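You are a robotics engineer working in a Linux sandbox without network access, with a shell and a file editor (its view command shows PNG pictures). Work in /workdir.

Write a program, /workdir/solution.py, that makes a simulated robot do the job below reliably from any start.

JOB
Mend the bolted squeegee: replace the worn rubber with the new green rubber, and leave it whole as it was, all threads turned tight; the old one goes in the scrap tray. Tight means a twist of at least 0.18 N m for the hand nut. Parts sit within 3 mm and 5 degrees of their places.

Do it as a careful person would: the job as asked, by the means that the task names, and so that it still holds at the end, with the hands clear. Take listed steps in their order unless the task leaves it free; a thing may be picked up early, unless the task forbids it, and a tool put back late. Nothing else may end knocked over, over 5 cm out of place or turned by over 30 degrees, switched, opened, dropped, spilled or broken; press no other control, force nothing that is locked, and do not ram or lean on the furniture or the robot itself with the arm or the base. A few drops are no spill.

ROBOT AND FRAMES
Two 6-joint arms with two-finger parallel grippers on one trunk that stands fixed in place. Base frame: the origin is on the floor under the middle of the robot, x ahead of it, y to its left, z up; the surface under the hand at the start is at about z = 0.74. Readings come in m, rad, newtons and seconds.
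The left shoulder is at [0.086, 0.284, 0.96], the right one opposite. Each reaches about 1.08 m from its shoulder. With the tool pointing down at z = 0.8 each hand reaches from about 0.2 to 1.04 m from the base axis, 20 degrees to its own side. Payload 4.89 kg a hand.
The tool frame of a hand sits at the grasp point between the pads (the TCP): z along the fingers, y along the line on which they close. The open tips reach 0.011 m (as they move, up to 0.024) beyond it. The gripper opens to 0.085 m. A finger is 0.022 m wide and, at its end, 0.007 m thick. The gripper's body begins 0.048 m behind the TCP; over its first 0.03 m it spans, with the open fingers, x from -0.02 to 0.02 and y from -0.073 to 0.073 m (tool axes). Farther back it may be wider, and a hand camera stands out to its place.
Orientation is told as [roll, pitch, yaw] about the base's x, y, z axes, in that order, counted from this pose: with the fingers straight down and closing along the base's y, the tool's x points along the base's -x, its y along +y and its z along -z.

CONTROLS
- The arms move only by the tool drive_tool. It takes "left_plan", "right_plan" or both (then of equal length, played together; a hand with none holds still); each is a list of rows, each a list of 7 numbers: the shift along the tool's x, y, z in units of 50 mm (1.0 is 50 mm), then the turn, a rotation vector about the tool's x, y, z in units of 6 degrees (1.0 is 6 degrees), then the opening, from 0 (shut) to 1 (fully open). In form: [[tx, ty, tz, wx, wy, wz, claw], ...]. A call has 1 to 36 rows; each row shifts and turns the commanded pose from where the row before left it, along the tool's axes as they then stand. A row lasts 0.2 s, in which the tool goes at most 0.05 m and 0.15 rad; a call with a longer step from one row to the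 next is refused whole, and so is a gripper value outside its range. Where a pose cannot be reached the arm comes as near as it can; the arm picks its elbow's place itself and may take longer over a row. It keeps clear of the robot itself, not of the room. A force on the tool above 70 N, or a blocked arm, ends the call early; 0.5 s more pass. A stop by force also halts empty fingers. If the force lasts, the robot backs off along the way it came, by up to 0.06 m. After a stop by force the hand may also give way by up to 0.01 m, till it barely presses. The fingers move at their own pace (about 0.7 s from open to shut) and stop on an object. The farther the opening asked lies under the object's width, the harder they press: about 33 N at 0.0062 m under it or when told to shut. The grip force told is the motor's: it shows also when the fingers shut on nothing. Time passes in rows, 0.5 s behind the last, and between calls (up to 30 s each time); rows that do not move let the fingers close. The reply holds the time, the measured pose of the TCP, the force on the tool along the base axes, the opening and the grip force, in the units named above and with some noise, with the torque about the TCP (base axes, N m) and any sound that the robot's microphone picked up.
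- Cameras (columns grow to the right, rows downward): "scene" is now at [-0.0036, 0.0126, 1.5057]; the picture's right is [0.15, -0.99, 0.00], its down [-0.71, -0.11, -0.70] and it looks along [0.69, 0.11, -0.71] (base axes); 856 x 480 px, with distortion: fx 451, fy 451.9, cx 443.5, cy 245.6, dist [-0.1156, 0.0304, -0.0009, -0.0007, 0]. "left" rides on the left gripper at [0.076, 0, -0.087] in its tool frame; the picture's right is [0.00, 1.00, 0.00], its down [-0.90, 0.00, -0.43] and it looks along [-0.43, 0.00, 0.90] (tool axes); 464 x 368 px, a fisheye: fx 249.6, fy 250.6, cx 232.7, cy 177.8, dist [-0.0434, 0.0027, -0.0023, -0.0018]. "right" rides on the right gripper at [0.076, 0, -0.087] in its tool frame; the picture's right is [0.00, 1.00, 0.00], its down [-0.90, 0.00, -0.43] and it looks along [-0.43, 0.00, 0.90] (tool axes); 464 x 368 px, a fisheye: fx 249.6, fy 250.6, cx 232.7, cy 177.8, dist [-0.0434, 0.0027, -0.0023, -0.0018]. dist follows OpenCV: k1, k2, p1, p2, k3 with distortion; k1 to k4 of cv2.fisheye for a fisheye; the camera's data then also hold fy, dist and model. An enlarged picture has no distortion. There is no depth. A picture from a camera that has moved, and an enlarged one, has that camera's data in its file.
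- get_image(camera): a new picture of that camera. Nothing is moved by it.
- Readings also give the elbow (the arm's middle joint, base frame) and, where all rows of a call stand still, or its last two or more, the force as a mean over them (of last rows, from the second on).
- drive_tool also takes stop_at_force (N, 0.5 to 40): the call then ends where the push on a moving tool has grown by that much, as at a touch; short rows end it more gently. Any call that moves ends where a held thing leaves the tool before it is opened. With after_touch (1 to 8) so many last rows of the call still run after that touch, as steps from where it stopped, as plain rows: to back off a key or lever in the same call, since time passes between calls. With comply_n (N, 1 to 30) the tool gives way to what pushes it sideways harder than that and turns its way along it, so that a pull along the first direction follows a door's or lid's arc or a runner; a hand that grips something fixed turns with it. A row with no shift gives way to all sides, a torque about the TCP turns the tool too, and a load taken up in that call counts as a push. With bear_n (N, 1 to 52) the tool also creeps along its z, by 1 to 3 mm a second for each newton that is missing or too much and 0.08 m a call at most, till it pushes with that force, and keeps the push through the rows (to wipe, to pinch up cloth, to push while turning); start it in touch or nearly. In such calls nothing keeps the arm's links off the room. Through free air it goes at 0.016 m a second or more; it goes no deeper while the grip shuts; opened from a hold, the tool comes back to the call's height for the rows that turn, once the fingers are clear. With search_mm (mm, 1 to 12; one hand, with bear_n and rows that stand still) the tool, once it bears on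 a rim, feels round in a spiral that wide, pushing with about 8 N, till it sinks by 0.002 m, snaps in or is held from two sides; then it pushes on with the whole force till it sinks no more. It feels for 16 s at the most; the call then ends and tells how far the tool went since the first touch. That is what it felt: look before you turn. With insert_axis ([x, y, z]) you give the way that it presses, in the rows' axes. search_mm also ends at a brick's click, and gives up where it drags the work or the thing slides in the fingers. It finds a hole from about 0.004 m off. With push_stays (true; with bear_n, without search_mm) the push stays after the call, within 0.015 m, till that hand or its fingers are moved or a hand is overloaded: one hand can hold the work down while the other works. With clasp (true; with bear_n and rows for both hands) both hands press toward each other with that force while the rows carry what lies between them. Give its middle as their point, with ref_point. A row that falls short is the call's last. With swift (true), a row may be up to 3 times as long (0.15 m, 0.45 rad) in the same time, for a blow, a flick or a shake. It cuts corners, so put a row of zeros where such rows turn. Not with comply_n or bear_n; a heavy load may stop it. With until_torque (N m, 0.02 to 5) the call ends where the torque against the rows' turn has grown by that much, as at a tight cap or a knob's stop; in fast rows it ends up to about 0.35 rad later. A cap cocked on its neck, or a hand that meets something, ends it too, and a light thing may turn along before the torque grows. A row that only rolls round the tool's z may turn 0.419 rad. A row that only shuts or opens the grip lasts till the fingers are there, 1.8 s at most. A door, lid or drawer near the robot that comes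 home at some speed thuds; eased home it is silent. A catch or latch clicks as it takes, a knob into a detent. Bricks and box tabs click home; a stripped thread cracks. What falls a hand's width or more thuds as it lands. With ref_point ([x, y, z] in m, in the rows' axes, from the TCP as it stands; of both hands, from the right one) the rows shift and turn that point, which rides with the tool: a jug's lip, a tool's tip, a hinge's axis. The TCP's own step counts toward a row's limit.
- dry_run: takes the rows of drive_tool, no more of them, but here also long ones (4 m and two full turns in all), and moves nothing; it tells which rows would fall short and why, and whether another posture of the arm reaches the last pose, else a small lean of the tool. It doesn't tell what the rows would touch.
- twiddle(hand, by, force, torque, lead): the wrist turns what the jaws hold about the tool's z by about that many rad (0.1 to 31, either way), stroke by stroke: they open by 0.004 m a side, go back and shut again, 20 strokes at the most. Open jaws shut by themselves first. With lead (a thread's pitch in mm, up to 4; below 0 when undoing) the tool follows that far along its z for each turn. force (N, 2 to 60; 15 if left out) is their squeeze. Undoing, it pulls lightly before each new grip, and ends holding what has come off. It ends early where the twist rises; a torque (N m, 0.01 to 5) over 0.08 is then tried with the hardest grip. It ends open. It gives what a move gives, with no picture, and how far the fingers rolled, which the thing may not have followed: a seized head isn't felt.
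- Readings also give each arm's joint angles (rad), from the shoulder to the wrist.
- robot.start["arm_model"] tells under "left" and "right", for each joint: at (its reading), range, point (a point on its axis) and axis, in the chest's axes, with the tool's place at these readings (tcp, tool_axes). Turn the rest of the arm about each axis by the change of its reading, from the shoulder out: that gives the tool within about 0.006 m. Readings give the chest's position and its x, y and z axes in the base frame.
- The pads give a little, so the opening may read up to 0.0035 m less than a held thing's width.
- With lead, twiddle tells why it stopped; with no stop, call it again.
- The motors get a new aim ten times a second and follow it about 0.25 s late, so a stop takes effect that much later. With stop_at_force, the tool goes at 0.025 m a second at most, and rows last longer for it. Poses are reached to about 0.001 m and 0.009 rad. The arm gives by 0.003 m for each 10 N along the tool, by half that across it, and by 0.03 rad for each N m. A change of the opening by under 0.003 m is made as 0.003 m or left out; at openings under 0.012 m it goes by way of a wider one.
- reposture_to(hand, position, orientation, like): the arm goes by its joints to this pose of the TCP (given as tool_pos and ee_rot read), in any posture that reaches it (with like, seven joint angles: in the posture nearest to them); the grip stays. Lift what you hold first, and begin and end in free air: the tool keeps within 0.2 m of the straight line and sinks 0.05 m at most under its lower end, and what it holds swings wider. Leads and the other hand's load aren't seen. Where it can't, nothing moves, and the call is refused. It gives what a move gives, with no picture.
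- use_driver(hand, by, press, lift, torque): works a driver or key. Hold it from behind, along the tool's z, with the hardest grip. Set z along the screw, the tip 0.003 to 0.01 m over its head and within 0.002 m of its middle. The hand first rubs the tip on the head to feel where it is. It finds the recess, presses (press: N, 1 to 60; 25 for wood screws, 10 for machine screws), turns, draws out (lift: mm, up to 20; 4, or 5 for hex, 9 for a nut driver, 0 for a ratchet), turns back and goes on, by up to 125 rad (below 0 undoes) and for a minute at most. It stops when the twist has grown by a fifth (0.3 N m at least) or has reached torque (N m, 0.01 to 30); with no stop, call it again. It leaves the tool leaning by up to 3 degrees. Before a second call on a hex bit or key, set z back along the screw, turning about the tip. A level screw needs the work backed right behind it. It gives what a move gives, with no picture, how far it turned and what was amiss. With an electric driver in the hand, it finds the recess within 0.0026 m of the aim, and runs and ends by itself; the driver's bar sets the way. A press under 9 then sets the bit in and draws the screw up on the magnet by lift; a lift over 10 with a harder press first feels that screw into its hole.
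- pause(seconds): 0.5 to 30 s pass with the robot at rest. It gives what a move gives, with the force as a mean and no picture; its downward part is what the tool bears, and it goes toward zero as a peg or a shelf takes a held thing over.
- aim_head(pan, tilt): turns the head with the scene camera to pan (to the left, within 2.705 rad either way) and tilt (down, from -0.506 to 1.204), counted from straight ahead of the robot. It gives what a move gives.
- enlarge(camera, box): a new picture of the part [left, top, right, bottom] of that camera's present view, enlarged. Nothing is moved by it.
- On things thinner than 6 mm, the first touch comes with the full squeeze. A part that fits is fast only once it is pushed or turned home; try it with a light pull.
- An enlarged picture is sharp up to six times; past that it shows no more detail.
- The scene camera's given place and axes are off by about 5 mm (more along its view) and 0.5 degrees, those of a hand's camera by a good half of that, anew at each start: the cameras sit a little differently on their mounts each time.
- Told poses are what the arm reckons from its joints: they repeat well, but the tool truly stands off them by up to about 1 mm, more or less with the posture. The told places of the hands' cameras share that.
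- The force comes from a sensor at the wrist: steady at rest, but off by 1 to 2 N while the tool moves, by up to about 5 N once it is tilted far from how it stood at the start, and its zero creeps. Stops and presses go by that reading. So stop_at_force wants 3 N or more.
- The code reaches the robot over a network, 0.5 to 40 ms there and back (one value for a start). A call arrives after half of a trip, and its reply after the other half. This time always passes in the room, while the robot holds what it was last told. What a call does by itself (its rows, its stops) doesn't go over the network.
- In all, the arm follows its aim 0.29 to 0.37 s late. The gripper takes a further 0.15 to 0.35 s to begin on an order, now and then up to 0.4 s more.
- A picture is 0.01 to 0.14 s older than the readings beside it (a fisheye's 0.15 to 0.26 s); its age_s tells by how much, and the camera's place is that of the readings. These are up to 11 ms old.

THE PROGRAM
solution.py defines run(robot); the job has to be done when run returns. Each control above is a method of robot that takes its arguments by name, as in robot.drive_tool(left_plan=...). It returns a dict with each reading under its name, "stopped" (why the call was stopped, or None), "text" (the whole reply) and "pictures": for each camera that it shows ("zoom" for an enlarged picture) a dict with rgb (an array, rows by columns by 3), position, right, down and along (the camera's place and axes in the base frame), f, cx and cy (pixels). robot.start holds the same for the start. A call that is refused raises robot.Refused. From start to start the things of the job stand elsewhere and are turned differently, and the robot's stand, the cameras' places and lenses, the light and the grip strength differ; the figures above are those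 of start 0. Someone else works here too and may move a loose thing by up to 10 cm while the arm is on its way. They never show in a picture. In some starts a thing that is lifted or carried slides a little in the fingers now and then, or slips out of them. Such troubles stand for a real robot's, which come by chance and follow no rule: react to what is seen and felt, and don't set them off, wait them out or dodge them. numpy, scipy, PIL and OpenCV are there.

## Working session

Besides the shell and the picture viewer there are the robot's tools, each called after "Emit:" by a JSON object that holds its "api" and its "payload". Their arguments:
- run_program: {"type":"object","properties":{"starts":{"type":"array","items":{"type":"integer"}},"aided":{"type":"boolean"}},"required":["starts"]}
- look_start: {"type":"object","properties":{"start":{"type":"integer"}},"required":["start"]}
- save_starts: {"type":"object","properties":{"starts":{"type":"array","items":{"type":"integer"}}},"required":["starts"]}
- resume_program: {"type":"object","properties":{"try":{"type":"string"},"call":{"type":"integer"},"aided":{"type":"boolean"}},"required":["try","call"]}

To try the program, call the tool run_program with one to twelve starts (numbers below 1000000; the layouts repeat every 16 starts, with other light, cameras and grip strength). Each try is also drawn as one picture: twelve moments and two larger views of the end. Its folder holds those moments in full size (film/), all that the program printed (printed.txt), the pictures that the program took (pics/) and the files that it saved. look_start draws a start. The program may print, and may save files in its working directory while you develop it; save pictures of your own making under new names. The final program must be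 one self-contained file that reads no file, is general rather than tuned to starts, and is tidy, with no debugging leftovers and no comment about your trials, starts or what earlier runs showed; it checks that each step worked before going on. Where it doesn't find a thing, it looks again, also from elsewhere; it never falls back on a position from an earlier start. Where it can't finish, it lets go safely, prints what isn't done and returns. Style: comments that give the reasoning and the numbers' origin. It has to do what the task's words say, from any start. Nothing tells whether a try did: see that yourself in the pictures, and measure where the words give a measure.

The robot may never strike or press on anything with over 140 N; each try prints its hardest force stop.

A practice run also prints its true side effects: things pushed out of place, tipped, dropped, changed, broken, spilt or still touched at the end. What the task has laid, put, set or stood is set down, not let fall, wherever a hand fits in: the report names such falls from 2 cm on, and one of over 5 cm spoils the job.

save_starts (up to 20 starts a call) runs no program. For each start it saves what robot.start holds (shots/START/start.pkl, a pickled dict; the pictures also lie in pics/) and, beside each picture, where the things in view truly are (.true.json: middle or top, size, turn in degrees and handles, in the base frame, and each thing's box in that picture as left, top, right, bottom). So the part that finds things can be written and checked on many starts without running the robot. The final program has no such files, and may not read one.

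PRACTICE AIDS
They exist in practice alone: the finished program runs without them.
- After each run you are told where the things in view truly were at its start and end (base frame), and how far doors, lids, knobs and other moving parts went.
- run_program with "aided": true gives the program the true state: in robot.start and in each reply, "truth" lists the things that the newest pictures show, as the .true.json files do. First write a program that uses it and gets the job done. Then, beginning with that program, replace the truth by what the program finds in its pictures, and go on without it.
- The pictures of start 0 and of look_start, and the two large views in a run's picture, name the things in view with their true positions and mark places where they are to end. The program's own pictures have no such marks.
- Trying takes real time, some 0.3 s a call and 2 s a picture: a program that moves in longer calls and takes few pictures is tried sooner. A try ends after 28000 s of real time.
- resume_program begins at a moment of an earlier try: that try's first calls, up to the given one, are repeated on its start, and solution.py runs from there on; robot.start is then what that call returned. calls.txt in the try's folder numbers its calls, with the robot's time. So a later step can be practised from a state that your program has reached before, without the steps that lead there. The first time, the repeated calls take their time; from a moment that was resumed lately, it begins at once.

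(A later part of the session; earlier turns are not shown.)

Emit:
{"api": "run_program", "payload": {"starts": [0,2,4,5,6,9,12,13], "aided": true}}

```text
start 0: the program ran to its end; ended at 1946 s after 1059 calls; force stops 0; side effects: none; picture: runs/029_start0/film.png
truly, at the start (base frame, m): squeegee handle middle [0.73, 0.096, 0.758], turned -135.0 degrees; green rubber middle [0.863, 0.429, 0.765], turned -108.0 degrees; clamp bar middle [0.71, 0.116, 0.76], turned -135.0 degrees; hand nut middle [0.762, 0.169, 0.773], turned -135.0 degrees; hand nut middle [0.71, 0.116, 0.773], turned -135.0 degrees; hand nut middle [0.657, 0.063, 0.773], turned -135.0 degrees; worn rubber middle [0.702, 0.124, 0.751], turned -135.0 degrees; scrap tray top [0.841, -0.184, 0.744], turned -84.0 degrees; scrap tray middle [0.841, -0.184, 0.755], turned -84.0 degrees; folded teal t-shirt middle [0.655, -0.579, 0.792], turned -90.0 degrees; folded teal t-shirt middle [0.662, -0.573, 0.771], turned -89.0 degrees; folded teal t-shirt middle [0.654, -0.581, 0.75], turned -91.0 degrees; spares board middle [0.863, 0.429, 0.75], turned -108.0 degrees
truly, at the end (base frame, m): squeegee handle middle [0.746, 0.062, 0.758], turned -129.0 degrees; green rubber middle [0.715, 0.086, 0.751], turned -130.0 degrees; clamp bar middle [0.723, 0.08, 0.76], turned -130.0 degrees; hand nut middle [0.771, 0.138, 0.773], turned -129.0 degrees; hand nut middle [0.724, 0.08, 0.773], turned 50.0 degrees; hand nut middle [0.676, 0.022, 0.773], turned -138.0 degrees; worn rubber middle [0.841, -0.186, 0.748], turned -84.0 degrees; scrap tray top [0.841, -0.184, 0.744], turned -84.0 degrees; folded teal t-shirt middle [0.655, -0.579, 0.792], turned -90.0 degrees; folded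 teal t-shirt middle [0.662, -0.573, 0.771], turned -89.0 degrees; folded teal t-shirt middle [0.654, -0.581, 0.75], turned -91.0 degrees; spares board middle [0.863, 0.429, 0.75], turned -108.0 degrees
The squeegee is mended.

start 2: the program ran to its end; ended at 1494 s after 825 calls; force stops 0; side effects: none; picture: runs/029_start2/film.png
truly, at the start (base frame, m): squeegee handle middle [0.828, 0.097, 0.758], turned -140.0 degrees; green rubber middle [0.984, 0.442, 0.765], turned -103.0 degrees; clamp bar middle [0.809, 0.119, 0.76], turned -140.0 degrees; hand nut middle [0.867, 0.167, 0.773], turned -140.0 degrees; hand nut middle [0.809, 0.119, 0.773], turned -140.0 degrees; hand nut middle [0.752, 0.07, 0.773], turned -140.0 degrees; worn rubber middle [0.802, 0.127, 0.751], turned -140.0 degrees; scrap tray top [0.912, -0.209, 0.744], turned -93.0 degrees; scrap tray middle [0.912, -0.209, 0.755], turned -93.0 degrees
truly, at the end (base frame, m): squeegee handle middle [0.828, 0.098, 0.758], turned -136.0 degrees; green rubber middle [0.802, 0.126, 0.751], turned -136.0 degrees; clamp bar middle [0.809, 0.118, 0.76], turned -137.0 degrees; hand nut middle [0.863, 0.17, 0.773], turned 61.0 degrees; hand nut middle [0.808, 0.119, 0.773], turned 60.0 degrees; hand nut middle [0.754, 0.067, 0.773], turned 99.0 degrees; worn rubber middle [0.911, -0.212, 0.748], turned -93.0 degrees; scrap tray top [0.913, -0.209, 0.744], turned -93.0 degrees; folded teal t-shirt middle [0.755, -0.629, 0.792], turned -90.0 degrees; folded teal t-shirt middle [0.762, -0.623, 0.771], turned -89.0 degrees; folded teal t-shirt middle [0.754, -0.631, 0.75], turned -91.0 degrees
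The squeegee is mended.

start 4: the program ran to its end; ended at 1570 s after 848 calls; force stops 0; side effects: none; picture: runs/029_start4/film.png
truly, at the start (base frame, m): squeegee handle middle [0.775, 0.12, 0.758], turned -123.0 degrees; green rubber middle [0.847, 0.402, 0.765], turned -108.0 degrees; clamp bar middle [0.751, 0.136, 0.76], turned -123.0 degrees; hand nut middle [0.793, 0.198, 0.773], turned -123.0 degrees; hand nut middle [0.751, 0.136, 0.773], turned -123.0 degrees; hand nut middle [0.71, 0.073, 0.773], turned -123.0 degrees; worn rubber middle [0.742, 0.142, 0.751], turned -123.0 degrees; scrap tray top [0.825, -0.242, 0.744], turned -96.0 degrees; scrap tray middle [0.825, -0.242, 0.755], turned -96.0 degrees; spares board middle [0.847, 0.402, 0.75], turned -108.0 degrees
truly, at the end (base frame, m): squeegee handle middle [0.78, 0.116, 0.758], turned -121.0 degrees; green rubber middle [0.746, 0.137, 0.751], turned -121.0 degrees; clamp bar middle [0.755, 0.132, 0.76], turned -121.0 degrees; hand nut middle [0.794, 0.195, 0.773], turned 54.0 degrees; hand nut middle [0.755, 0.131, 0.773], turned 59.0 degrees; hand nut middle [0.716, 0.067, 0.773], turned 51.0 degrees; worn rubber middle [0.824, -0.245, 0.748], turned -96.0 degrees; scrap tray top [0.825, -0.242, 0.744], turned -96.0 degrees; folded teal t-shirt middle [0.655, -0.629, 0.792], turned -90.0 degrees; folded teal t-shirt middle [0.662, -0.623, 0.771], turned -89.0 degrees; folded teal t-shirt middle [0.654, -0.631, 0.75], turned -91.0 degrees; spares board middle [0.846, 0.403, 0.75], turned -108.0 degrees
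The squeegee is mended.

start 5: the program ran to its end; ended at 1863 s after 1003 calls; force stops 0; side effects: none; picture: runs/029_start5/film.png
truly, at the start (base frame, m): squeegee handle middle [0.697, 0.201, 0.758], turned -136.0 degrees; green rubber middle [0.834, 0.498, 0.765], turned -76.0 degrees; clamp bar middle [0.677, 0.222, 0.76], turned -136.0 degrees; hand nut middle [0.731, 0.274, 0.773], turned -136.0 degrees; hand nut middle [0.677, 0.222, 0.773], turned -136.0 degrees; hand nut middle [0.623, 0.17, 0.773], turned -136.0 degrees; worn rubber middle [0.669, 0.23, 0.751], turned -136.0 degrees; scrap tray top [0.835, -0.116, 0.744], turned -88.0 degrees; scrap tray middle [0.835, -0.116, 0.755], turned -88.0 degrees
truly, at the end (base frame, m): squeegee handle middle [0.706, 0.194, 0.758], turned -132.0 degrees; green rubber middle [0.677, 0.221, 0.751], turned -132.0 degrees; clamp bar middle [0.685, 0.214, 0.76], turned -132.0 degrees; hand nut middle [0.735, 0.269, 0.773], turned 44.0 degrees; hand nut middle [0.685, 0.214, 0.773], turned 112.0 degrees; hand nut middle [0.634, 0.158, 0.773], turned 43.0 degrees; worn rubber middle [0.835, -0.12, 0.748], turned -89.0 degrees; scrap tray top [0.835, -0.116, 0.744], turned -88.0 degrees; folded teal t-shirt middle [0.655, -0.529, 0.792], turned -90.0 degrees; folded teal t-shirt middle [0.662, -0.523, 0.771], turned -89.0 degrees; folded teal t-shirt middle [0.654, -0.531, 0.75], turned -91.0 degrees; spares board middle [0.832, 0.497, 0.75], turned -76.0 degrees
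The squeegee is mended.

start 6: the program ran to its end; ended at 1375 s after 739 calls; force stops 0; side effects: none; picture: runs/029_start6/film.png
truly, at the start (base frame, m): squeegee handle middle [0.762, 0.251, 0.758], turned -109.0 degrees; green rubber middle [0.871, 0.565, 0.765], turned -78.0 degrees; clamp bar middle [0.735, 0.26, 0.76], turned -109.0 degrees; hand nut middle [0.759, 0.331, 0.773], turned -109.0 degrees; hand nut middle [0.735, 0.26, 0.773], turned -109.0 degrees; hand nut middle [0.711, 0.189, 0.773], turned -109.0 degrees; worn rubber middle [0.724, 0.263, 0.751], turned -109.0 degrees; scrap tray top [0.88, -0.066, 0.744], turned -71.0 degrees; spares board middle [0.871, 0.565, 0.75], turned -78.0 degrees
truly, at the end (base frame, m): squeegee handle middle [0.761, 0.255, 0.758], turned -105.0 degrees; green rubber middle [0.724, 0.266, 0.751], turned -105.0 degrees; clamp bar middle [0.735, 0.263, 0.76], turned -105.0 degrees; hand nut middle [0.754, 0.335, 0.773], turned 87.0 degrees; hand nut middle [0.734, 0.263, 0.773], turned 85.0 degrees; hand nut middle [0.714, 0.19, 0.773], turned 72.0 degrees; worn rubber middle [0.882, -0.067, 0.748], turned -71.0 degrees; scrap tray top [0.88, -0.067, 0.744], turned -71.0 degrees; folded teal t-shirt middle [0.705, -0.479, 0.792], turned -90.0 degrees; folded teal t-shirt middle [0.712, -0.473, 0.771], turned -89.0 degrees; folded teal t-shirt middle [0.704, -0.481, 0.75], turned -91.0 degrees; spares board middle [0.871, 0.565, 0.75], turned -78.0 degrees
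The squeegee is mended.

start 9: the program ran to its end; ended at 1166 s after 647 calls; force stops 1, the hardest at 70 N; side effects: none; picture: runs/029_start9/film.png
truly, at the start (base frame, m): squeegee handle middle [0.733, 0.15, 0.758], turned -97.0 degrees; green rubber middle [0.94, 0.481, 0.765], turned -100.0 degrees; clamp bar middle [0.705, 0.154, 0.76], turned -97.0 degrees; hand nut middle [0.714, 0.228, 0.773], turned -97.0 degrees; hand nut middle [0.705, 0.154, 0.773], turned -97.0 degrees; hand nut middle [0.695, 0.079, 0.773], turned -97.0 degrees; worn rubber middle [0.694, 0.155, 0.751], turned -97.0 degrees; scrap tray top [0.939, -0.134, 0.744], turned -101.0 degrees
truly, at the end (base frame, m): squeegee handle middle [0.757, 0.151, 0.758], turned -91.0 degrees; green rubber middle [0.718, 0.151, 0.751], turned -91.0 degrees; clamp bar middle [0.717, 0.151, 0.767], turned -91.0 degrees; hand nut middle [0.53, 0.23, 0.748], turned 66.0 degrees; hand nut middle [0.53, 0.15, 0.748], turned 65.0 degrees; hand nut middle [0.529, 0.071, 0.748], turned 69.0 degrees; worn rubber middle [0.942, -0.136, 0.748], turned -102.0 degrees; scrap tray top [0.939, -0.134, 0.744], turned -101.0 degrees; folded teal t-shirt middle [0.705, -0.579, 0.792], turned -90.0 degrees; folded teal t-shirt middle [0.712, -0.573, 0.771], turned -89.0 degrees; folded teal t-shirt middle [0.704, -0.581, 0.75], turned -91.0 degrees
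Stopped: cannot make out the clamp bar.
Not done: put on the clamp bar; put on and tighten hand nut 1; put on and tighten hand nut 2; put on and tighten hand nut 3; take the hands away.

start 12: the program ran to its end; ended at 1647 s after 949 calls; force stops 0; side effects: none; picture: runs/029_start12/film.png
truly, at the start (base frame, m): squeegee handle middle [0.842, 0.129, 0.758], turned -38.0 degrees; green rubber middle [0.891, 0.414, 0.765], turned -103.0 degrees; clamp bar middle [0.825, 0.106, 0.76], turned -38.0 degrees; hand nut middle [0.765, 0.152, 0.773], turned -38.0 degrees; hand nut middle [0.825, 0.106, 0.773], turned -38.0 degrees; hand nut middle [0.884, 0.06, 0.773], turned -38.0 degrees; worn rubber middle [0.818, 0.097, 0.751], turned -38.0 degrees; scrap tray top [0.9, -0.208, 0.744], turned -96.0 degrees; scrap tray middle [0.9, -0.208, 0.755], turned -96.0 degrees; spares board middle [0.891, 0.414, 0.75], turned -103.0 degrees
truly, at the end (base frame, m): squeegee handle middle [0.843, 0.129, 0.758], turned -37.0 degrees; green rubber middle [0.81, 0.4, 0.75], turned -91.0 degrees; clamp bar middle [0.691, 0.349, 0.745], turned -90.0 degrees; hand nut middle [0.639, 0.15, 0.748], turned 127.0 degrees; hand nut middle [0.649, 0.059, 0.748], turned 127.0 degrees; hand nut middle [0.664, -0.023, 0.748], turned 126.0 degrees; worn rubber middle [0.901, -0.21, 0.748], turned -96.0 degrees; scrap tray top [0.9, -0.208, 0.744], turned -96.0 degrees; folded teal t-shirt middle [0.655, -0.629, 0.792], turned -90.0 degrees; folded teal t-shirt middle [0.662, -0.623, 0.771], turned -89.0 degrees; folded teal t-shirt middle [0.654, -0.631, 0.75], turned -91.0 degrees
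Stopped: cannot get the green rubber to its place.
Not done: put on the green rubber; put on the clamp bar; put on and tighten hand nut 1; put on and tighten hand nut 2; put on and tighten hand nut 3; take the hands away.

start 13: the program ran to its end; ended at 650 s after 343 calls; force stops 0; side effects: none; picture: runs/029_start13/film.png
truly, at the start (base frame, m): squeegee handle middle [0.784, 0.157, 0.758], turned -131.0 degrees; green rubber middle [0.89, 0.46, 0.765], turned -98.0 degrees; clamp bar middle [0.763, 0.175, 0.76], turned -131.0 degrees; hand nut middle [0.812, 0.232, 0.773], turned -131.0 degrees; hand nut middle [0.763, 0.175, 0.773], turned -131.0 degrees; hand nut middle [0.713, 0.119, 0.773], turned -131.0 degrees; worn rubber middle [0.755, 0.183, 0.751], turned -131.0 degrees; scrap tray top [0.855, -0.161, 0.744], turned -78.0 degrees; scrap tray middle [0.855, -0.161, 0.755], turned -78.0 degrees; spares board middle [0.89, 0.46, 0.75], turned -98.0 degrees; folded teal t-shirt middle [0.705, -0.579, 0.792], turned -90.0 degrees; folded teal t-shirt middle [0.712, -0.573, 0.771], turned -89.0 degrees
truly, at the end (base frame, m): squeegee handle middle [0.785, 0.157, 0.758], turned -132.0 degrees; green rubber middle [0.89, 0.46, 0.765], turned -98.0 degrees; clamp bar middle [0.6, 0.52, 0.745], turned -90.0 degrees; hand nut middle [0.58, 0.23, 0.748], turned 32.0 degrees; hand nut middle [0.58, 0.14, 0.748], turned 32.0 degrees; hand nut middle [0.58, 0.05, 0.748], turned 34.0 degrees; worn rubber middle [0.741, 0.173, 0.763], turned -132.0 degrees; scrap tray top [0.855, -0.161, 0.744], turned -78.0 degrees; folded teal t-shirt middle [0.705, -0.579, 0.792], turned -90.0 degrees; folded teal t-shirt middle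 [0.712, -0.573, 0.771], turned -89.0 degrees; folded teal t-shirt middle [0.704, -0.581, 0.75], turned -91.0 degrees; spares board middle [0.89, 0.46, 0.75], turned -98.0 degrees
Stopped: cannot make out the worn rubber.
Not done: put the worn rubber in the scrap tray; put on the green rubber; put on the clamp bar; put on and tighten hand nut 1; put on and tighten hand nut 2; put on and tighten hand nut 3; take the hands away.
```

```bash
cd /workdir && ls && wc -l src/*.py && cat build.sh && cat build_inj.sh && cat show.sh && cat ed.py && ls runs | tail -30
```

```text
__pycache__
body.py
build.sh
build_inj.sh
dev.py
ed.py
inject.py
lib0.py
mont.py
pics
runs
shots
show.sh
solution.py
src
src_019
src_021
start0
t1.py
t10.py
t11.py
t12.py
t13.py
t14.py
t15.py
t16.py
t17.py
t18.py
t19.py
t2.py
t20.py
t3.py
t4.py
t5.py
t6.py
t7.py
t8.py
t9.py
tmp
vis.py
   91 src/a_head.py
   80 src/b_shapes.py
  254 src/c_vision.py
  183 src/d_hand.py
  758 src/e_job.py
   19 src/z_debug.py
 1385 total
#!/bin/bash
cd /workdir; cat src/*.py > solution.py; python -m py_compile solution.py && wc -l solution.py
#!/bin/sh
cd /workdir; cat src/*.py > solution.py; sed "s/NUT_RATE/$1/; s/STRIP_RATE/$2/" inject.py >> solution.py; python -c "import solution"
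#!/bin/sh
grep -hE "^==|^SEEN|^LOST|weight|^PRINT (Look|Stop)" $1/debug.txt | sed 's/ stopped in row.*//; s/ None$//; s/  */ /g' | cut -c1-150
def sub(path, old, new):
    path = '/workdir/src/' + {'a':'a_head.py','b':'b_shapes.py','c':'c_vision.py','d':'d_hand.py','e':'e_job.py'}[path]
    s = open(path).read()
    assert s.count(old) == 1, (path, old, s.count(old))
    open(path, 'w').write(s.replace(old, new))
def between(path, start, end, new):
    path = '/workdir/src/' + {'a':'a_head.py','b':'b_shapes.py','c':'c_vision.py','d':'d_hand.py','e':'e_job.py'}[path]
    s = open(path).read()
    assert s.count(start) == 1, (start, s.count(start))
    a = s.index(start); b = s.index(end, a)
    open(path, 'w').write(s[:a] + new + s[b:])
025_start14
025_start15
025_start2
025_start3
025_start5
025_start7
025_start8
026_start10
027_start1
027_start10
027_start14
027_start3
027_start5
027_start7
028_start0
028_start11
028_start12
028_start15
028_start2
028_start5
028_start7
028_start8
029_start0
029_start12
029_start13
029_start2
029_start4
029_start5
029_start6
029_start9
```

```bash
cd /workdir && cat src/a_head.py src/b_shapes.py
```

```text
"""Mend the bolted squeegee.

Nuts off, clamp bar off, worn rubber into the scrap tray, green rubber on, bar on,
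nuts on and tight.  The left hand does the work on the squeegee.  The tray lies
beyond its reach, so the right hand takes the worn rubber over from the table.

Every part is found by its colour and then measured by fitting its edges to the
hand camera's picture.  Lengths are in metres, angles in radians, and a pose is a
4 x 4 matrix in the base frame.
"""
import math
from collections import namedtuple

import cv2
import numpy as np
from numpy.linalg import inv, norm
from scipy.spatial.transform import Rotation

MM = 0.001
UP = np.array([0.0, 0.0, 1.0])


class GiveUp(Exception):
    """The job cannot go on."""


class Lost(Exception):
    """The part is not in the fingers, or not as it should be: it has to be taken anew."""


# ---------------------------------------------------------------------------
# Poses
# ---------------------------------------------------------------------------

def pose_of(position=(0, 0, 0), axes=None):
    pose = np.eye(4)
    pose[:3, 3] = position
    if axes is not None:
        pose[:3, :3] = axes
    return pose


def turn(vector):
    return Rotation.from_rotvec(vector).as_matrix()


def turn_of(axes):
    return Rotation.from_matrix(axes).as_rotvec()


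def level(position, yaw):
    return pose_of(position, turn(yaw * UP))


def nudged(pose, step):
    """The pose after a shift (step[:3]) and a turn (step[3:]) in its own axes."""
    return pose @ pose_of(step[:3], turn(step[3:]))


def shifted(pose, shift):
    return pose_of(pose[:3, 3] + shift, pose[:3, :3])


def at_height(pose, z):
    return shifted(pose, (z - pose[2, 3]) * UP)


def carried(pose, points):
    return np.asarray(points) @ pose[:3, :3].T + pose[:3, 3]


def yaw_of(pose):
    return math.atan2(pose[1, 0], pose[0, 0])


def tilt_of(pose):
    return math.acos(min(1.0, abs(pose[2, 2])))


def wrap(angle):
    return (angle + math.pi) % (2 * math.pi) - math.pi


def unit(vectors):
    return vectors / np.maximum(norm(vectors, axis=-1, keepdims=True), 1e-12)


def ramp(values, low, high):
    return np.clip((values - low) / (high - low), 0, 1).astype(np.float32)


# ---------------------------------------------------------------------------
# Shapes
#
# A part is a list of upright prisms in its own frame: x along its length, y toward
# the squeegee's handle, z up from its underside.  Sizes (mm) were measured in close
# pictures of the parts.
# ---------------------------------------------------------------------------

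# points, normals: the outline and its outward normals; sides: which edge a point is on;
# rounding: radius of the top and bottom edges; box: its bounds, to tell what it hides.
Prism = namedtuple("Prism", "points normals sides bottom top rounding colour box")


def block(x, y, z, colour, rounding=0.0, corner=1.5):
    """A box; the outline leaves out so much of each side at its corners."""
    points, normals, sides = [], [], []
    spans, margin = (x, y), rounding + corner
    for side, (axis, end) in enumerate(((0, 0), (0, 1), (1, 0), (1, 1))):
        low, high = spans[1 - axis]
        for along in np.linspace(low + margin, high - margin, 60 if axis else 16):
            points.append((along, spans[1][end]) if axis else (spans[0][end], along))
            normals.append(np.eye(2)[axis] * (2 * end - 1))
            sides.append(side)
    return Prism(np.array(points) * MM, np.array(normals), np.array(sides), z[0] * MM, z[1] * MM,
                 rounding * MM, colour, np.array([x, y, z]).T * MM)


def disc(centre, radius, z, colour, lobe=0.0, count=60):
    """A round prism; with lobe, its radius swells and shrinks five times round."""
    angle = np.arange(count) * 2 * math.pi / count
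    out = np.column_stack([np.cos(angle), np.sin(angle)])
    points = out * (radius + lobe * np.cos(5 * angle))[:, None]
    tangents = np.roll(points, -1, axis=0) - np.roll(points, 1, axis=0)
    box = [[centre[0] - radius - lobe, centre[1] - radius - lobe, z[0]],
           [centre[0] + radius + lobe, centre[1] + radius + lobe, z[1]]]
    return Prism((points + centre) * MM, unit(tangents[:, ::-1] * [1, -1]), np.arange(count) * 4 // count,
                 z[0] * MM, z[1] * MM, 0.0, colour, np.array(box) * MM)


def hole(centre, radius, z):
    """The upper rim of a hole."""
    rim = disc(centre, radius, (z, z), "hole", count=24)
    return rim._replace(normals=-rim.normals, box=None)


STUDS = (-75.0, 0.0, 75.0)
STUD_TOP = 36 * MM
LENGTH = (-110, 110)
HANDLE = [block((-109.6, 109.6), (38.4, 73.6), (0, 21.2), "blue", rounding=3),
          block((-109.6, 109.6), (-17, 37.4), (0, 7), "grey")]
HANDLE[1].box[1, 1] = 42 * MM  # the plate hides the foot of the blue grip
BAR = [block(LENGTH, (-12, 12), (0, 10), "grey")] + [hole((x, 0), 3.6, 10) for x in STUDS]
GREEN = [block(LENGTH, (-25, 25), (0, 8), "green")] + [hole((x, 11), 3.6, 8) for x in STUDS]
WORN = [block(LENGTH, (-22.5, 25), (0, 8), "brown")] + [hole((x, 11), 3.6, 8) for x in STUDS]
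NUT = [disc((0, 0), 12.7, (4, 15.6), "dark", lobe=1.0), hole((0, 0), 3.05, 16.2)]
NUT[0].box[0, 2] = 0         # the knob stands on a narrower collar
TRAY = [block((-133, 133), (-54, 54), (0, 30), "red", corner=12)]

# The colour of a wall seen at a slant, by the colour of the top.  The glossy grip turns grey
# there; the walls of the steel and the nuts mirror the table, so that only their top edge shows.
WALLS = {"blue": "cool", "green": "green", "brown": "brown", "red": "red"}


def finger_reach(gap):
    """How far the tips reach beyond the TCP: they swing on links 57 mm long."""
    return -0.0328 + math.sqrt(0.057 ** 2 - (gap / 2 - 0.006) ** 2)


def gripper_boxes(gap):
    """Boxes in the tool frame that cover the fingers, their links and the body."""
    half, tip = gap / 2, finger_reach(gap)
    boxes = [np.array([[-0.02, -0.075, -0.12], [0.02, 0.075, -0.054]])]
    for side in ([1, 1, 1], [1, -1, 1]):
        for corners in ([[-0.011, half, tip - 0.04], [0.011, half + 0.01, tip]],
                        [[-0.012, half, -0.06], [0.012, half + 0.035, tip - 0.037]],
                        [[-0.019, 0.4 * half + 0.005, -0.06], [0.019, half + 0.01, tip - 0.052]]):
            boxes.append(np.sort(np.multiply(corners, side), axis=0))
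    return boxes
```

```bash
cd /workdir && cat src/c_vision.py
```

```text
# ---------------------------------------------------------------------------
# Seeing
# ---------------------------------------------------------------------------

def behind(box, eye, points, grow):
    """Which of the points the box, grown by so much, hides from the eye (slab test)."""
    rays = points - eye
    rays = np.where(np.abs(rays) < 1e-9, 1e-9, rays)
    low, high = (box[0] - grow - eye) / rays, (box[1] + grow - eye) / rays
    enter, leave = np.minimum(low, high).max(axis=1), np.maximum(low, high).min(axis=1)
    return (enter < leave) & (enter < 1) & (leave > 0)


def sample(image, pixels):
    pixels = pixels.astype(np.float32)
    return cv2.remap(image, pixels[..., 0], pixels[..., 1], cv2.INTER_LINEAR, borderMode=cv2.BORDER_REPLICATE)


class View:
    """One picture with its camera, and maps of how much each pixel looks like each colour."""

    def __init__(self, picture, mount_error=None):
        self.lens = picture
        self.told = pose_of(picture["position"], np.array([picture[k] for k in ("right", "down", "along")]).T)
        self.told[:3, :3] = turn(turn_of(self.told[:3, :3]))
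        self.pose = self.told if mount_error is None else self.told @ mount_error
        self.tool = None   # pose of the hand that carries the camera
        self.gripper = []  # (pose, box) of that hand's fingers and body
        self.screens = []  # the same of all that may stand in the way
        self.rgb = cv2.GaussianBlur(picture["rgb"].astype(np.float32), (0, 0), 0.6)

        # Log colour ratios, counted from those of the wooden top, do not change with light,
        # shadow or colour cast.  As (red/green, blue/green) they are about: handle (-0.5, 0.8),
        # new rubber (-1.0, -0.2), tray (0.9, 0.2), steel and nuts (-0.2, 0.3), old rubber (0.1, -0.1).
        log = np.log(self.rgb + 6)
        a, b, light = log[..., 0] - log[..., 1], log[..., 2] - log[..., 1], log[..., 1]
        wood = (a > 0) & (a < 0.3) & (b > -0.5) & (b < -0.18) & (light > 3.5)
        if wood.any():
            a, b, light = a - np.median(a[wood]), b - np.median(b[wood]), light - np.median(light[wood])
        blue, green, red = ramp(b, 0.38, 0.6), ramp(-a - 2 * b, 0.15, 0.55), ramp(a, 0.3, 0.7)
        cool = ramp(b - a, 0.12, 0.36) * (1 - green)
        wood = 1 - ramp(np.hypot(a, b), 0.08, 0.16)
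        # The tray's blurred outline, red mixed with wood, looks brown for 3 px.  The old rubber has a band of
        # paint stains, up to 25 px wide, between its brown top and its brown edge; the red ones are under 15 px.
        tray = cv2.morphologyEx(ramp(a, 0.3, 0.5), cv2.MORPH_OPEN, np.ones((15, 15)))
        outline = cv2.dilate(tray, np.ones((7, 7)))
        brown = ramp(a - b, 0.06, 0.17) * (1 - red) * (1 - outline)
        stained = cv2.morphologyEx(brown, cv2.MORPH_CLOSE, np.ones((25, 25)))
        stained = np.maximum(stained, cv2.dilate(stained, np.ones((9, 9))) * outline)
        brown = np.maximum(brown, stained * (1 - wood) * (1 - tray))
        self.maps = {"blue": blue, "green": green, "red": red, "cool": cool, "grey": cool * (1 - blue), "wood": wood,
                     "dark": cool * (1 - blue) * ramp(-light, 0.05, 0.4), "brown": brown}
        # A fisheye's picture is black outside its circle.
        lit = cv2.morphologyEx((picture["rgb"].max(axis=2) > 3).astype(np.uint8), cv2.MORPH_CLOSE, np.ones((5, 5)))
        self.lit = cv2.erode(lit, np.ones((7, 7)), borderValue=0) > 0

    def project(self, points, pose=None):
        local = carried(inv(self.pose if pose is None else pose), points)
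        depth = np.maximum(local[..., 2], 1e-4)
        x, y = local[..., 0] / depth, local[..., 1] / depth
        lens, r2 = self.lens, np.minimum(x * x + y * y, 1e4) + 1e-12
        k = lens.get("dist")
        if lens.get("model") == "fisheye":
            t = np.arctan(np.sqrt(r2))
            scale = t * (1 + k[0] * t ** 2 + k[1] * t ** 4 + k[2] * t ** 6 + k[3] * t ** 8) / np.sqrt(r2)
            x, y = x * scale, y * scale
        elif k is not None:
            scale = 1 + k[0] * r2 + k[1] * r2 ** 2 + k[4] * r2 ** 3
            x, y = (x * scale + 2 * k[2] * x * y + k[3] * (r2 + 2 * x * x),
                    y * scale + k[2] * (r2 + 2 * y * y) + 2 * k[3] * x * y)
        pixels = np.stack([lens["cx"] + lens["f"] * x, lens["cy"] + lens.get("fy", lens["f"]) * y], axis=-1)
        return np.clip(pixels, -1e4, 1e4)

    def shows(self, points):
        """Which of the points lie in the picture with nothing known in front of them."""
        column, row = np.round(self.project(points)).astype(int).T
        seen = self.lit[np.clip(row, 0, len(self.lit) - 1), np.clip(column, 0, self.lit.shape[1] - 1)]
        for pose, box in self.screens:
            into = inv(pose)
            seen &= ~behind(box, carried(into, self.pose[:3, 3]), carried(into, points), 1.5 * MM)
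        return seen

    def plan(self, colour, centre, span, cell):
        """A colour map laid flat on the level through centre: (values, what is seen, places)."""
        steps = np.arange(-round(span / cell), round(span / cell) + 1) * cell
        places = np.stack([*np.meshgrid(steps, steps), np.zeros((len(steps),) * 2)], axis=-1) + centre
        seen = self.shows(places.reshape(-1, 3)).reshape(places.shape[:2]).astype(np.float32)
        return sample(self.maps[colour], self.project(places)) * seen, seen, places


def find(view, prism, near, span):
    """Rough places of a prism near a point of its underside's level: [(score, pose)], best first.

    A box of its size is slid and turned over the flat colour map.  The score is the
    share of the box in that colour, less what spills over into a 10 mm rim round it."""
    size, middle = prism.box[1] - prism.box[0], prism.box.mean(axis=0)
    small = size[0] < 0.05
    cell = 1.5 * MM if small else 3 * MM
    height = middle[2] if small else prism.top - prism.rounding
    values, seen, places = view.plan(prism.colour, near + height * UP, span + size[0] / 2, cell)
    inner = [int(s / cell) // 2 * 2 + 1 for s in size[:2] * (0.8 if small else 1)]
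    outer = [int((s + 0.02) / cell) // 2 * 2 + 1 for s in size[:2]]
    shape, centre = values.shape, (len(values) - 1) / 2
    best, best_yaw = np.full(shape, -1.0), np.zeros(shape)
    for degrees in ([0] if small else range(0, 180, 3)):
        spin = cv2.getRotationMatrix2D((centre, centre), degrees, 1)
        colour, known = cv2.warpAffine(values, spin, shape), cv2.warpAffine(seen, spin, shape)
        inside = cv2.blur(colour, inner)
        rim = (cv2.blur(colour, outer) * np.prod(outer) - inside * np.prod(inner)) / (np.prod(outer) - np.prod(inner))
        score = inside - 0.5 * (cv2.blur(known, inner) - inside) - rim
        score = cv2.warpAffine(score, spin, shape, flags=cv2.WARP_INVERSE_MAP | cv2.INTER_LINEAR)
        best_yaw[score > best] = math.radians(degrees)
        best = np.maximum(best, score)
    best[norm(places[..., :2] - near[:2], axis=-1) > span] = -1
    found = []
    while len(found) < 5 and best.max() > 0.2:
        peak = np.unravel_index(best.argmax(), shape)
        found.append((best[peak], level(places[peak] - height * UP, best_yaw[peak]) @ pose_of(-middle * [1, 1, 0])))
        best[norm(places - places[peak], axis=-1) < size[0] * (0.8 if small else 0.25)] = -1
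    return found


# points: in the part's frame; pixels, normals: in the picture, the normals outward;
# names: which edge each point is on; feet: whether at the foot of a wall;
# rim: whether on the outline of the part's colour; outer: whether on its silhouette.
Edges = namedtuple("Edges", "points pixels normals names feet rim outer")


def edges(view, shape, pose):
    """The edges of a part that a view should show."""
    eye = carried(inv(pose), view.pose[:3, 3])
    found = []
    for index, prism in enumerate(shape):
        flat = np.column_stack([prism.points, np.zeros(len(prism.points))])
        normal = np.column_stack([prism.normals, np.zeros(len(flat))])
        tangent, r = np.cross(UP, normal), prism.rounding
        # A wall that faces the eye shows its foot, and its top edge unless that is rounded.
        facing = (np.sum(normal * (eye - flat), axis=1) > 0) & (prism.top > prism.bottom)
        coloured = facing & (prism.colour in WALLS)
        for foot, keep, rim in ((False, ~facing | (r == 0), ~coloured), (True, facing, coloured)):
            core = flat - r * normal + (prism.bottom + r if foot else prism.top - r) * UP
            out = unit(np.cross(tangent, eye - core))
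            found.append([a[keep] for a in (core + r * out, tangent, out, index * 8 + foot * 4 + prism.sides,
                                            np.full(len(flat), foot), rim & (index == 0), (facing == foot) & (index == 0))])
    points, along, outward, names, feet, rim, outer = map(np.concatenate, zip(*found))
    seen = view.shows(carried(pose, points))
    for index, prism in enumerate(shape):
        if prism.box is not None:
            seen &= (names // 8 == index) | ~behind(prism.box, eye, points, -max(0.3 * MM, 0.3 * prism.rounding))
    pixels = view.project(carried(pose, points))
    normals = unit(view.project(carried(pose, points + 0.1 * MM * along)) - pixels)[:, ::-1] * [1, -1]
    normals *= np.sign(np.sum(normals * (view.project(carried(pose, points + 0.1 * MM * outward)) - pixels), axis=1))[:, None]
    return Edges(*(a[seen] for a in (points, pixels, normals, names, feet, rim, outer)))


def edge_offsets(view, shown, reach, colour=None):
    """How far along its normal each edge point is really seen (px), and how clearly (0 to 1).

    With a colour it is where that colour ends; without, the sharpest change of any kind."""
    if not len(shown.points):
        return np.zeros(0), np.zeros(0)
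    half = 5 if colour else 1  # half-pixel steps on either side that are compared
    steps = np.arange(-round(2 * reach) - half, round(2 * reach) + half + 1) * 0.5
    pixels = shown.pixels[:, None] + steps[:, None] * shown.normals[:, None]
    if colour:
        line = np.where(shown.feet[:, None], sample(view.maps[WALLS.get(colour, colour)], pixels), sample(view.maps[colour], pixels))
    else:
        line = sample(view.rgb, pixels)
    count, offsets = len(steps) - 2 * half, steps[half + 1:-half - 1]
    change = sum(line[:, i:i + count] - line[:, 2 * half - i:2 * half - i + count] for i in range(half)) / half
    # Grain is 2 to 4 grey levels a pixel, so a change of 20 levels is a sure edge.
    change = change / 0.6 * shown.rim[:, None] if colour else norm(change, axis=-1) / 20
    before, here, after = change[:, :-2], change[:, 1:-1], change[:, 2:]
    peaks = np.where((here >= before) & (here > after), here, 0)
    pick = np.arange(len(pixels)), (peaks * np.exp(-0.5 * (offsets / (0.8 * reach)) ** 2)).argmax(axis=1)
    between = 0.25 * (before - after)[pick] / np.minimum((before - 2 * here + after)[pick], -1e-6)
    return offsets[pick[1]] + np.clip(between, -0.25, 0.25), ramp(peaks[pick], 0.25, 1)


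def agreement(views, shape, pose):
    """How much of a part's outline the pictures show where it should be (the worse of its ends and
    its long sides; none if its top has the wrong colour), and whether both were in view.

    A wall may melt into the background or into the part's top, by shadow or by what it
    mirrors, so the better of the silhouette and the top's outline counts."""
    prism, found, total, inside = shape[0], np.zeros((2, 2)), np.zeros((2, 2)), []
    top = np.column_stack([prism.points - 7 * MM * prism.normals, np.full(len(prism.points), prism.top)])
    for view in views:
        shown = edges(view, shape, pose)
        (wide, coloured), (close, sharp) = edge_offsets(view, shown, 3.0, prism.colour), edge_offsets(view, shown, 2.0)
        hits = ((coloured > 0.3) & (np.abs(wide) < 1.5)) | ((sharp > 0.3) & (np.abs(close) < 1))
        for way, outline in enumerate((shown.outer, shown.outer if prism.rounding else shown.names < 4)):
            kinds = shown.names[outline] // 2 % 2
            found[way] += np.bincount(kinds, hits[outline], 2)
            total[way] += np.bincount(kinds, minlength=2)
        points = carried(pose, top)
        inside.extend(sample(view.maps[prism.colour], view.project(points)[None])[0][view.shows(points)])
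    if total.max(axis=1).min() < 10 or len(inside) < 5 or np.mean(inside) < 0.3:
        return 0.0, False
    return np.where(total >= 6, found / np.maximum(total, 1), 1).min(axis=1).max(), total[0].min() >= 6


# share, whole: see agreement(); mount: the correction of the camera's pose.
Fit = namedtuple("Fit", "pose share whole mount")


def fit(views, shape, guess, freedom, reach, mount_freedom=np.zeros(6)):
    """Move a part from a guess, by about its freedom at most, till its edges lie on the pictures'.

    The colour's outline, which cannot be mistaken, is matched first, from reach pixels
    away (0 leaves that out).  Then all edges are matched to the brightness, which is sharper."""
    scale = np.concatenate([freedom, mount_freedom])
    free, state, cameras = np.flatnonzero(scale), np.zeros(12), [view.pose for view in views]
    colour = shape[0].colour
    stages = [(max(4.0, share * reach), colour) for share in (1, 0.6, 0.3) if reach]
    for distance, by in stages + [(2.5, None), (2.0, None)]:
        matches, weights = [], []
        for view in views:
            shown = edges(view, shape, nudged(guess, state[:6]))
            offsets, clear = edge_offsets(view, shown, distance, by)
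            matches.append((shown.points, shown.pixels + offsets[:, None] * shown.normals, shown.normals))
            # Points on one edge share their errors: a whole edge is worth about 8 of them.
            weights.extend(clear * np.minimum(1, 8 / np.bincount(shown.names, minlength=1)[shown.names]))

        def misses(trial):
            pose = nudged(guess, trial[:6])
            return np.concatenate([np.sum((view.project(carried(pose, points), nudged(camera, trial[6:])) - seen) * normals, axis=1)
                                   for view, camera, (points, seen, normals) in zip(views, cameras, matches)])

        miss, step = misses(state), np.zeros(len(free))
        slopes = np.column_stack([(misses(state + 1e-3 * scale[i] * np.eye(12)[i]) - miss) / 1e-3 for i in free])
        # Least squares with Cauchy weights of shrinking width; a good point is off by about half a pixel.
        for width in np.geomspace(distance, max(0.5, distance / 8), 6):
            weight = np.array(weights) / (1 + ((miss + slopes @ step) / width) ** 2) / 0.5 ** 2
            step = -np.linalg.solve(slopes.T @ (slopes * weight[:, None]) + np.eye(len(free)),
                                    slopes.T @ (weight * miss) + state[free] / scale[free])
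        state[free] += step * scale[free]
        for view, camera in zip(views, cameras):
            view.pose = nudged(camera, state[6:])
    pose = nudged(guess, state[:6])
    result = Fit(pose, *agreement(views, shape, pose), nudged(np.eye(4), state[6:]))
    for view, camera in zip(views, cameras):
        view.pose = camera
    return result


def likeliest(views, shape, poses):
    """The pose at which the most of a part's edges lie on edges of the pictures."""
    def score(pose):
        marks = [edge_offsets(view, edges(view, shape, pose), 2.0) for view in views]
        return sum(np.sum(clear * np.exp(-offsets ** 2) - 0.3) for offsets, clear in marks)
    return max(poses, key=score)
```

```bash
cd /workdir && cat src/d_hand.py
```

```text
# ---------------------------------------------------------------------------
# Moving
# ---------------------------------------------------------------------------

DOWN = np.diag([-1.0, 1.0, -1.0])  # the tool's axes at zero roll, pitch and yaw
OPEN = 0.085
WRIST_RANGE = 2.9                  # the last joint stops at 3.05 rad either way


def corners(box):
    return np.array([[x, y, z] for x in box[:, 0] for y in box[:, 1] for z in box[:, 2]])


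def apart(first, second, box):
    """How far a box's corners lie apart in two poses, at most."""
    return norm(carried(first, corners(box)) - carried(second, corners(box)), axis=1).max()


def uprighted(tool, share=1.0):
    """The tool's pose with a share of its tilt, and 24 degrees at most: any more, and the wrist nears the table."""
    excess = tilt_of(tool) - min(0.42, share * tilt_of(tool))
    return pose_of(tool[:3, 3], turn(excess * unit(np.cross(tool[:3, 2], -UP))) @ tool[:3, :3])


class Hand:
    """One arm.  It keeps the commanded pose itself, since rows count from there."""

    def __init__(self, robot, side):
        self.robot, self.side, self.sign = robot, side, 1 if side == "left" else -1
        self.read(robot.start)
        self.aim, self.opening = self.pose, min(self.gap, OPEN)
        self.mount = inv(self.pose) @ View(robot.start["pictures"][side]).told
        self.mount_error = None
        self.load = None   # the part in the fingers
        self.grasp = None  # its pose in the tool frame
        self.width = None  # the gap at which the fingers shut on it

    def read(self, reply):
        side = self.side
        self.pose = pose_of(reply[side + "_tool_pos"], Rotation.from_euler("xyz", reply[side + "_ee_rot"]).as_matrix() @ DOWN)
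        self.gap = reply[side + "_finger_gap"]
        self.force = np.array(reply.get(side + "_mean force", reply[side + "_force"]))
        self.twist = reply[side + "_torque"][2]  # positive where a clockwise turn is resisted
        self.reply = reply

    # The arm model gives: first axis at (0.06, +-0.42), shoulder at z 0.96, upper arm and
    # forearm 0.817 together, wrist offsets 0.127 sideways and 0.1 outward, 0.242 on to the TCP.

    def arm_plane(self, pose):
        """The heading of the arm's plane, and how far its two long links have to stretch."""
        wrist = carried(pose, [0, 0, -0.242]) - [0.06, 0.42 * self.sign, 0.96]
        heading = math.atan2(wrist[1], wrist[0]) + self.sign * math.asin(0.127 / max(norm(wrist[:2]), 0.127))
        outward = np.array([math.cos(heading), math.sin(heading), 0])
        wrist -= 0.1 * unit(np.cross(pose[:3, 2], np.cross(UP, outward)))
        return heading, math.hypot(wrist @ outward, wrist[2])

    def wrist(self, pose):
        """The angle of the last joint at a pose, counted like a yaw."""
        return wrap(yaw_of(pose) + math.pi - self.arm_plane(pose)[0])

    def with_wrist(self, pose, angle):
        return nudged(pose, [0, 0, 0, 0, 0, self.wrist(pose) - angle])

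    def reaches(self, pose):
        return self.arm_plane(pose)[1] < 0.809  # the elbow keeps a little bend

    def leaned(self, pose, headroom=0.01, axis=None):
        """The pose, leaned outward about the TCP just enough to be reached, and so much higher too."""
        heading = self.arm_plane(pose)[0]
        sideways = np.array([math.sin(heading), -math.cos(heading), 0])
        axis = sideways if axis is None else axis * np.sign(axis @ sideways)
        for lean in np.arange(0, 0.7, 0.01):
            tried = pose_of(pose[:3, 3], turn(lean * axis) @ pose[:3, :3])
            if self.reaches(shifted(tried, headroom * UP)):
                return tried
        raise GiveUp(f"the {self.side} hand cannot reach {np.round(pose[:3, 3], 2)}")

    def drive(self, steps, **stops):
        """Run (pose, opening) steps, one a row.  Tells whether they were stopped early."""
        stopped = False
        for first in range(0, len(steps), 36):
            rows = []
            for pose, self.opening in steps[first:first + 36]:
                step = inv(self.aim) @ pose
                rows.append([*map(float, step[:3, 3] / 0.05), *map(float, turn_of(step[:3, :3]) / math.radians(6)),
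                             float(self.opening / OPEN)])
                self.aim = pose
            reply = self.robot.drive_tool(**{self.side + "_plan": rows}, **stops)
            self.read(reply)
            stopped = bool(reply["stopped"])
            if stopped:
                self.aim = self.pose
                break
        # The pads give by up to 3.5 mm, and a part that was taken askew settles a little.
        if self.load and (self.gap < 0.8 * self.width - 2 * MM or "left the tool" in (self.reply["stopped"] or "")):
            raise Lost(f"the {self.load.name} slipped out of the fingers")
        return stopped

    def line(self, start, end, pace, opening=None):
        """Steps along a straight line, pace metres a row, turning the way the wrist has room for."""
        opening = self.opening if opening is None else opening
        spin = self.wrist(end) - self.wrist(start) + wrap(self.arm_plane(end)[0] - self.arm_plane(start)[0])
        rest = turn_of((turn(spin * UP) @ start[:3, :3]).T @ end[:3, :3])
        shift = end[:3, 3] - start[:3, 3]
        count = math.ceil(max(norm(shift) / pace, (abs(spin) + norm(rest)) / 0.13, 1))
        return [(pose_of(start[:3, 3] + t * shift, turn(t * spin * UP) @ start[:3, :3] @ turn(t * rest)), opening)
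                for t in np.arange(1, count + 1) / count]

    def move(self, target, pace, opening=None, rest=0, **stops):
        """Go straight to a pose; rows of rest let the arm settle, and average the force."""
        steps = self.line(self.aim, target, pace, opening)
        return self.drive(steps + steps[-1:] * rest, **stops)

    def roll(self, angle, pace, opening, lead=0.0, start=None):
        """Steps that turn the tool clockwise about its axis and sink it by lead each turn."""
        count = math.ceil(max(abs(angle) / pace, 1))
        start = self.aim if start is None else start
        return [(nudged(start, [0, 0, lead * a / (2 * math.pi), 0, 0, a]), opening)
                for a in angle * np.arange(1, count + 1) / count]

    def grip(self, opening):
        self.drive([(self.aim, opening)])

    def close_gently(self, idle):
        """Shut 4 mm at a time, by 24 mm at most.  Tells whether that caught something.

        Tilted fingers dive as they close, so the hand gives way to any push over 6 N, by about
        as much as it bends the arm (0.2 mm for each N)."""
        for _ in range(6):
            push = self.force - idle
            eased = shifted(self.aim, push * 0.2 * MM * (norm(push) > 6))
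            self.drive([(eased, self.opening), (eased, max(0.0, self.opening - 4 * MM))])
            LOG("  close", round(self.opening * 1000), round(self.gap * 1000, 1), self.force - idle)
            if self.gap > self.opening + 3.5 * MM:
                return True
        return False

    def overhang(self, pose):
        """How far the fingers, or what they hold, hang below the TCP at a pose."""
        lowest = min(carried(pose, corners(box))[:, 2].min() for box in gripper_boxes(0.04))
        if self.load:
            lowest = min(lowest, carried(pose @ self.grasp, corners(self.load.box))[:, 2].min())
        return pose[2, 3] - lowest

    def hanging(self, pose, z):
        """The pose, raised or lowered till the lowest of the fingers and what they hold is at a level."""
        return at_height(pose, z + self.overhang(pose))

    def travel(self, target, clear, opening=None):
        """Up till everything is over the level clear, across, and straight down to the target."""
        pace = 0.02 if self.load else 0.04
        height = max(clear + max(self.overhang(self.aim), self.overhang(target)), target[2, 3])
        stopped = False
        if self.aim[2, 3] < height - 8 * MM:
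            stopped = self.move(self.leaned(at_height(self.aim, height), 0), pace / 2)
        above = self.leaned(at_height(target, height), 0)
        stopped = stopped or self.move(above, pace, opening)
        stopped = stopped or self.move(target, max(3 * MM, (height - target[2, 3]) / 4), rest=2)
        if stopped:
            raise GiveUp(f"the {self.side} arm was stopped on its way: {self.reply['stopped']}")
        if norm(self.pose[:3, 3] - target[:3, 3]) > 2.5 * MM:
            self.aim = self.pose
            self.move(target, 0.01, rest=2)

    def home_in(self, target, arm):
        """Bring the reading itself to a pose, as judged so far from the TCP.  The joints move in steps
        of about 1 mm and 0.4 degrees, so that half a step is as near as they come."""
        aim = target
        for _ in range(4):
            self.move(aim, 3 * MM, rest=1)
            shift, spin = target[:3, 3] - self.pose[:3, 3], wrap(yaw_of(target) - yaw_of(self.pose))
            if norm(shift[:2]) + abs(spin) * arm < 0.5 * MM:
                break
            aim = pose_of(aim[:3, 3] + 0.7 * shift, turn(0.7 * spin * UP) @ aim[:3, :3])

    def look(self):
        """A picture from the hand's camera, with the tool's pose as the picture tells it."""
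        view = View(self.robot.get_image(camera=self.side)["pictures"][self.side], self.mount_error)
        view.tool = view.told @ inv(self.mount)
        view.screens = view.gripper = [(view.tool, box) for box in gripper_boxes(self.gap)]
        return view
```

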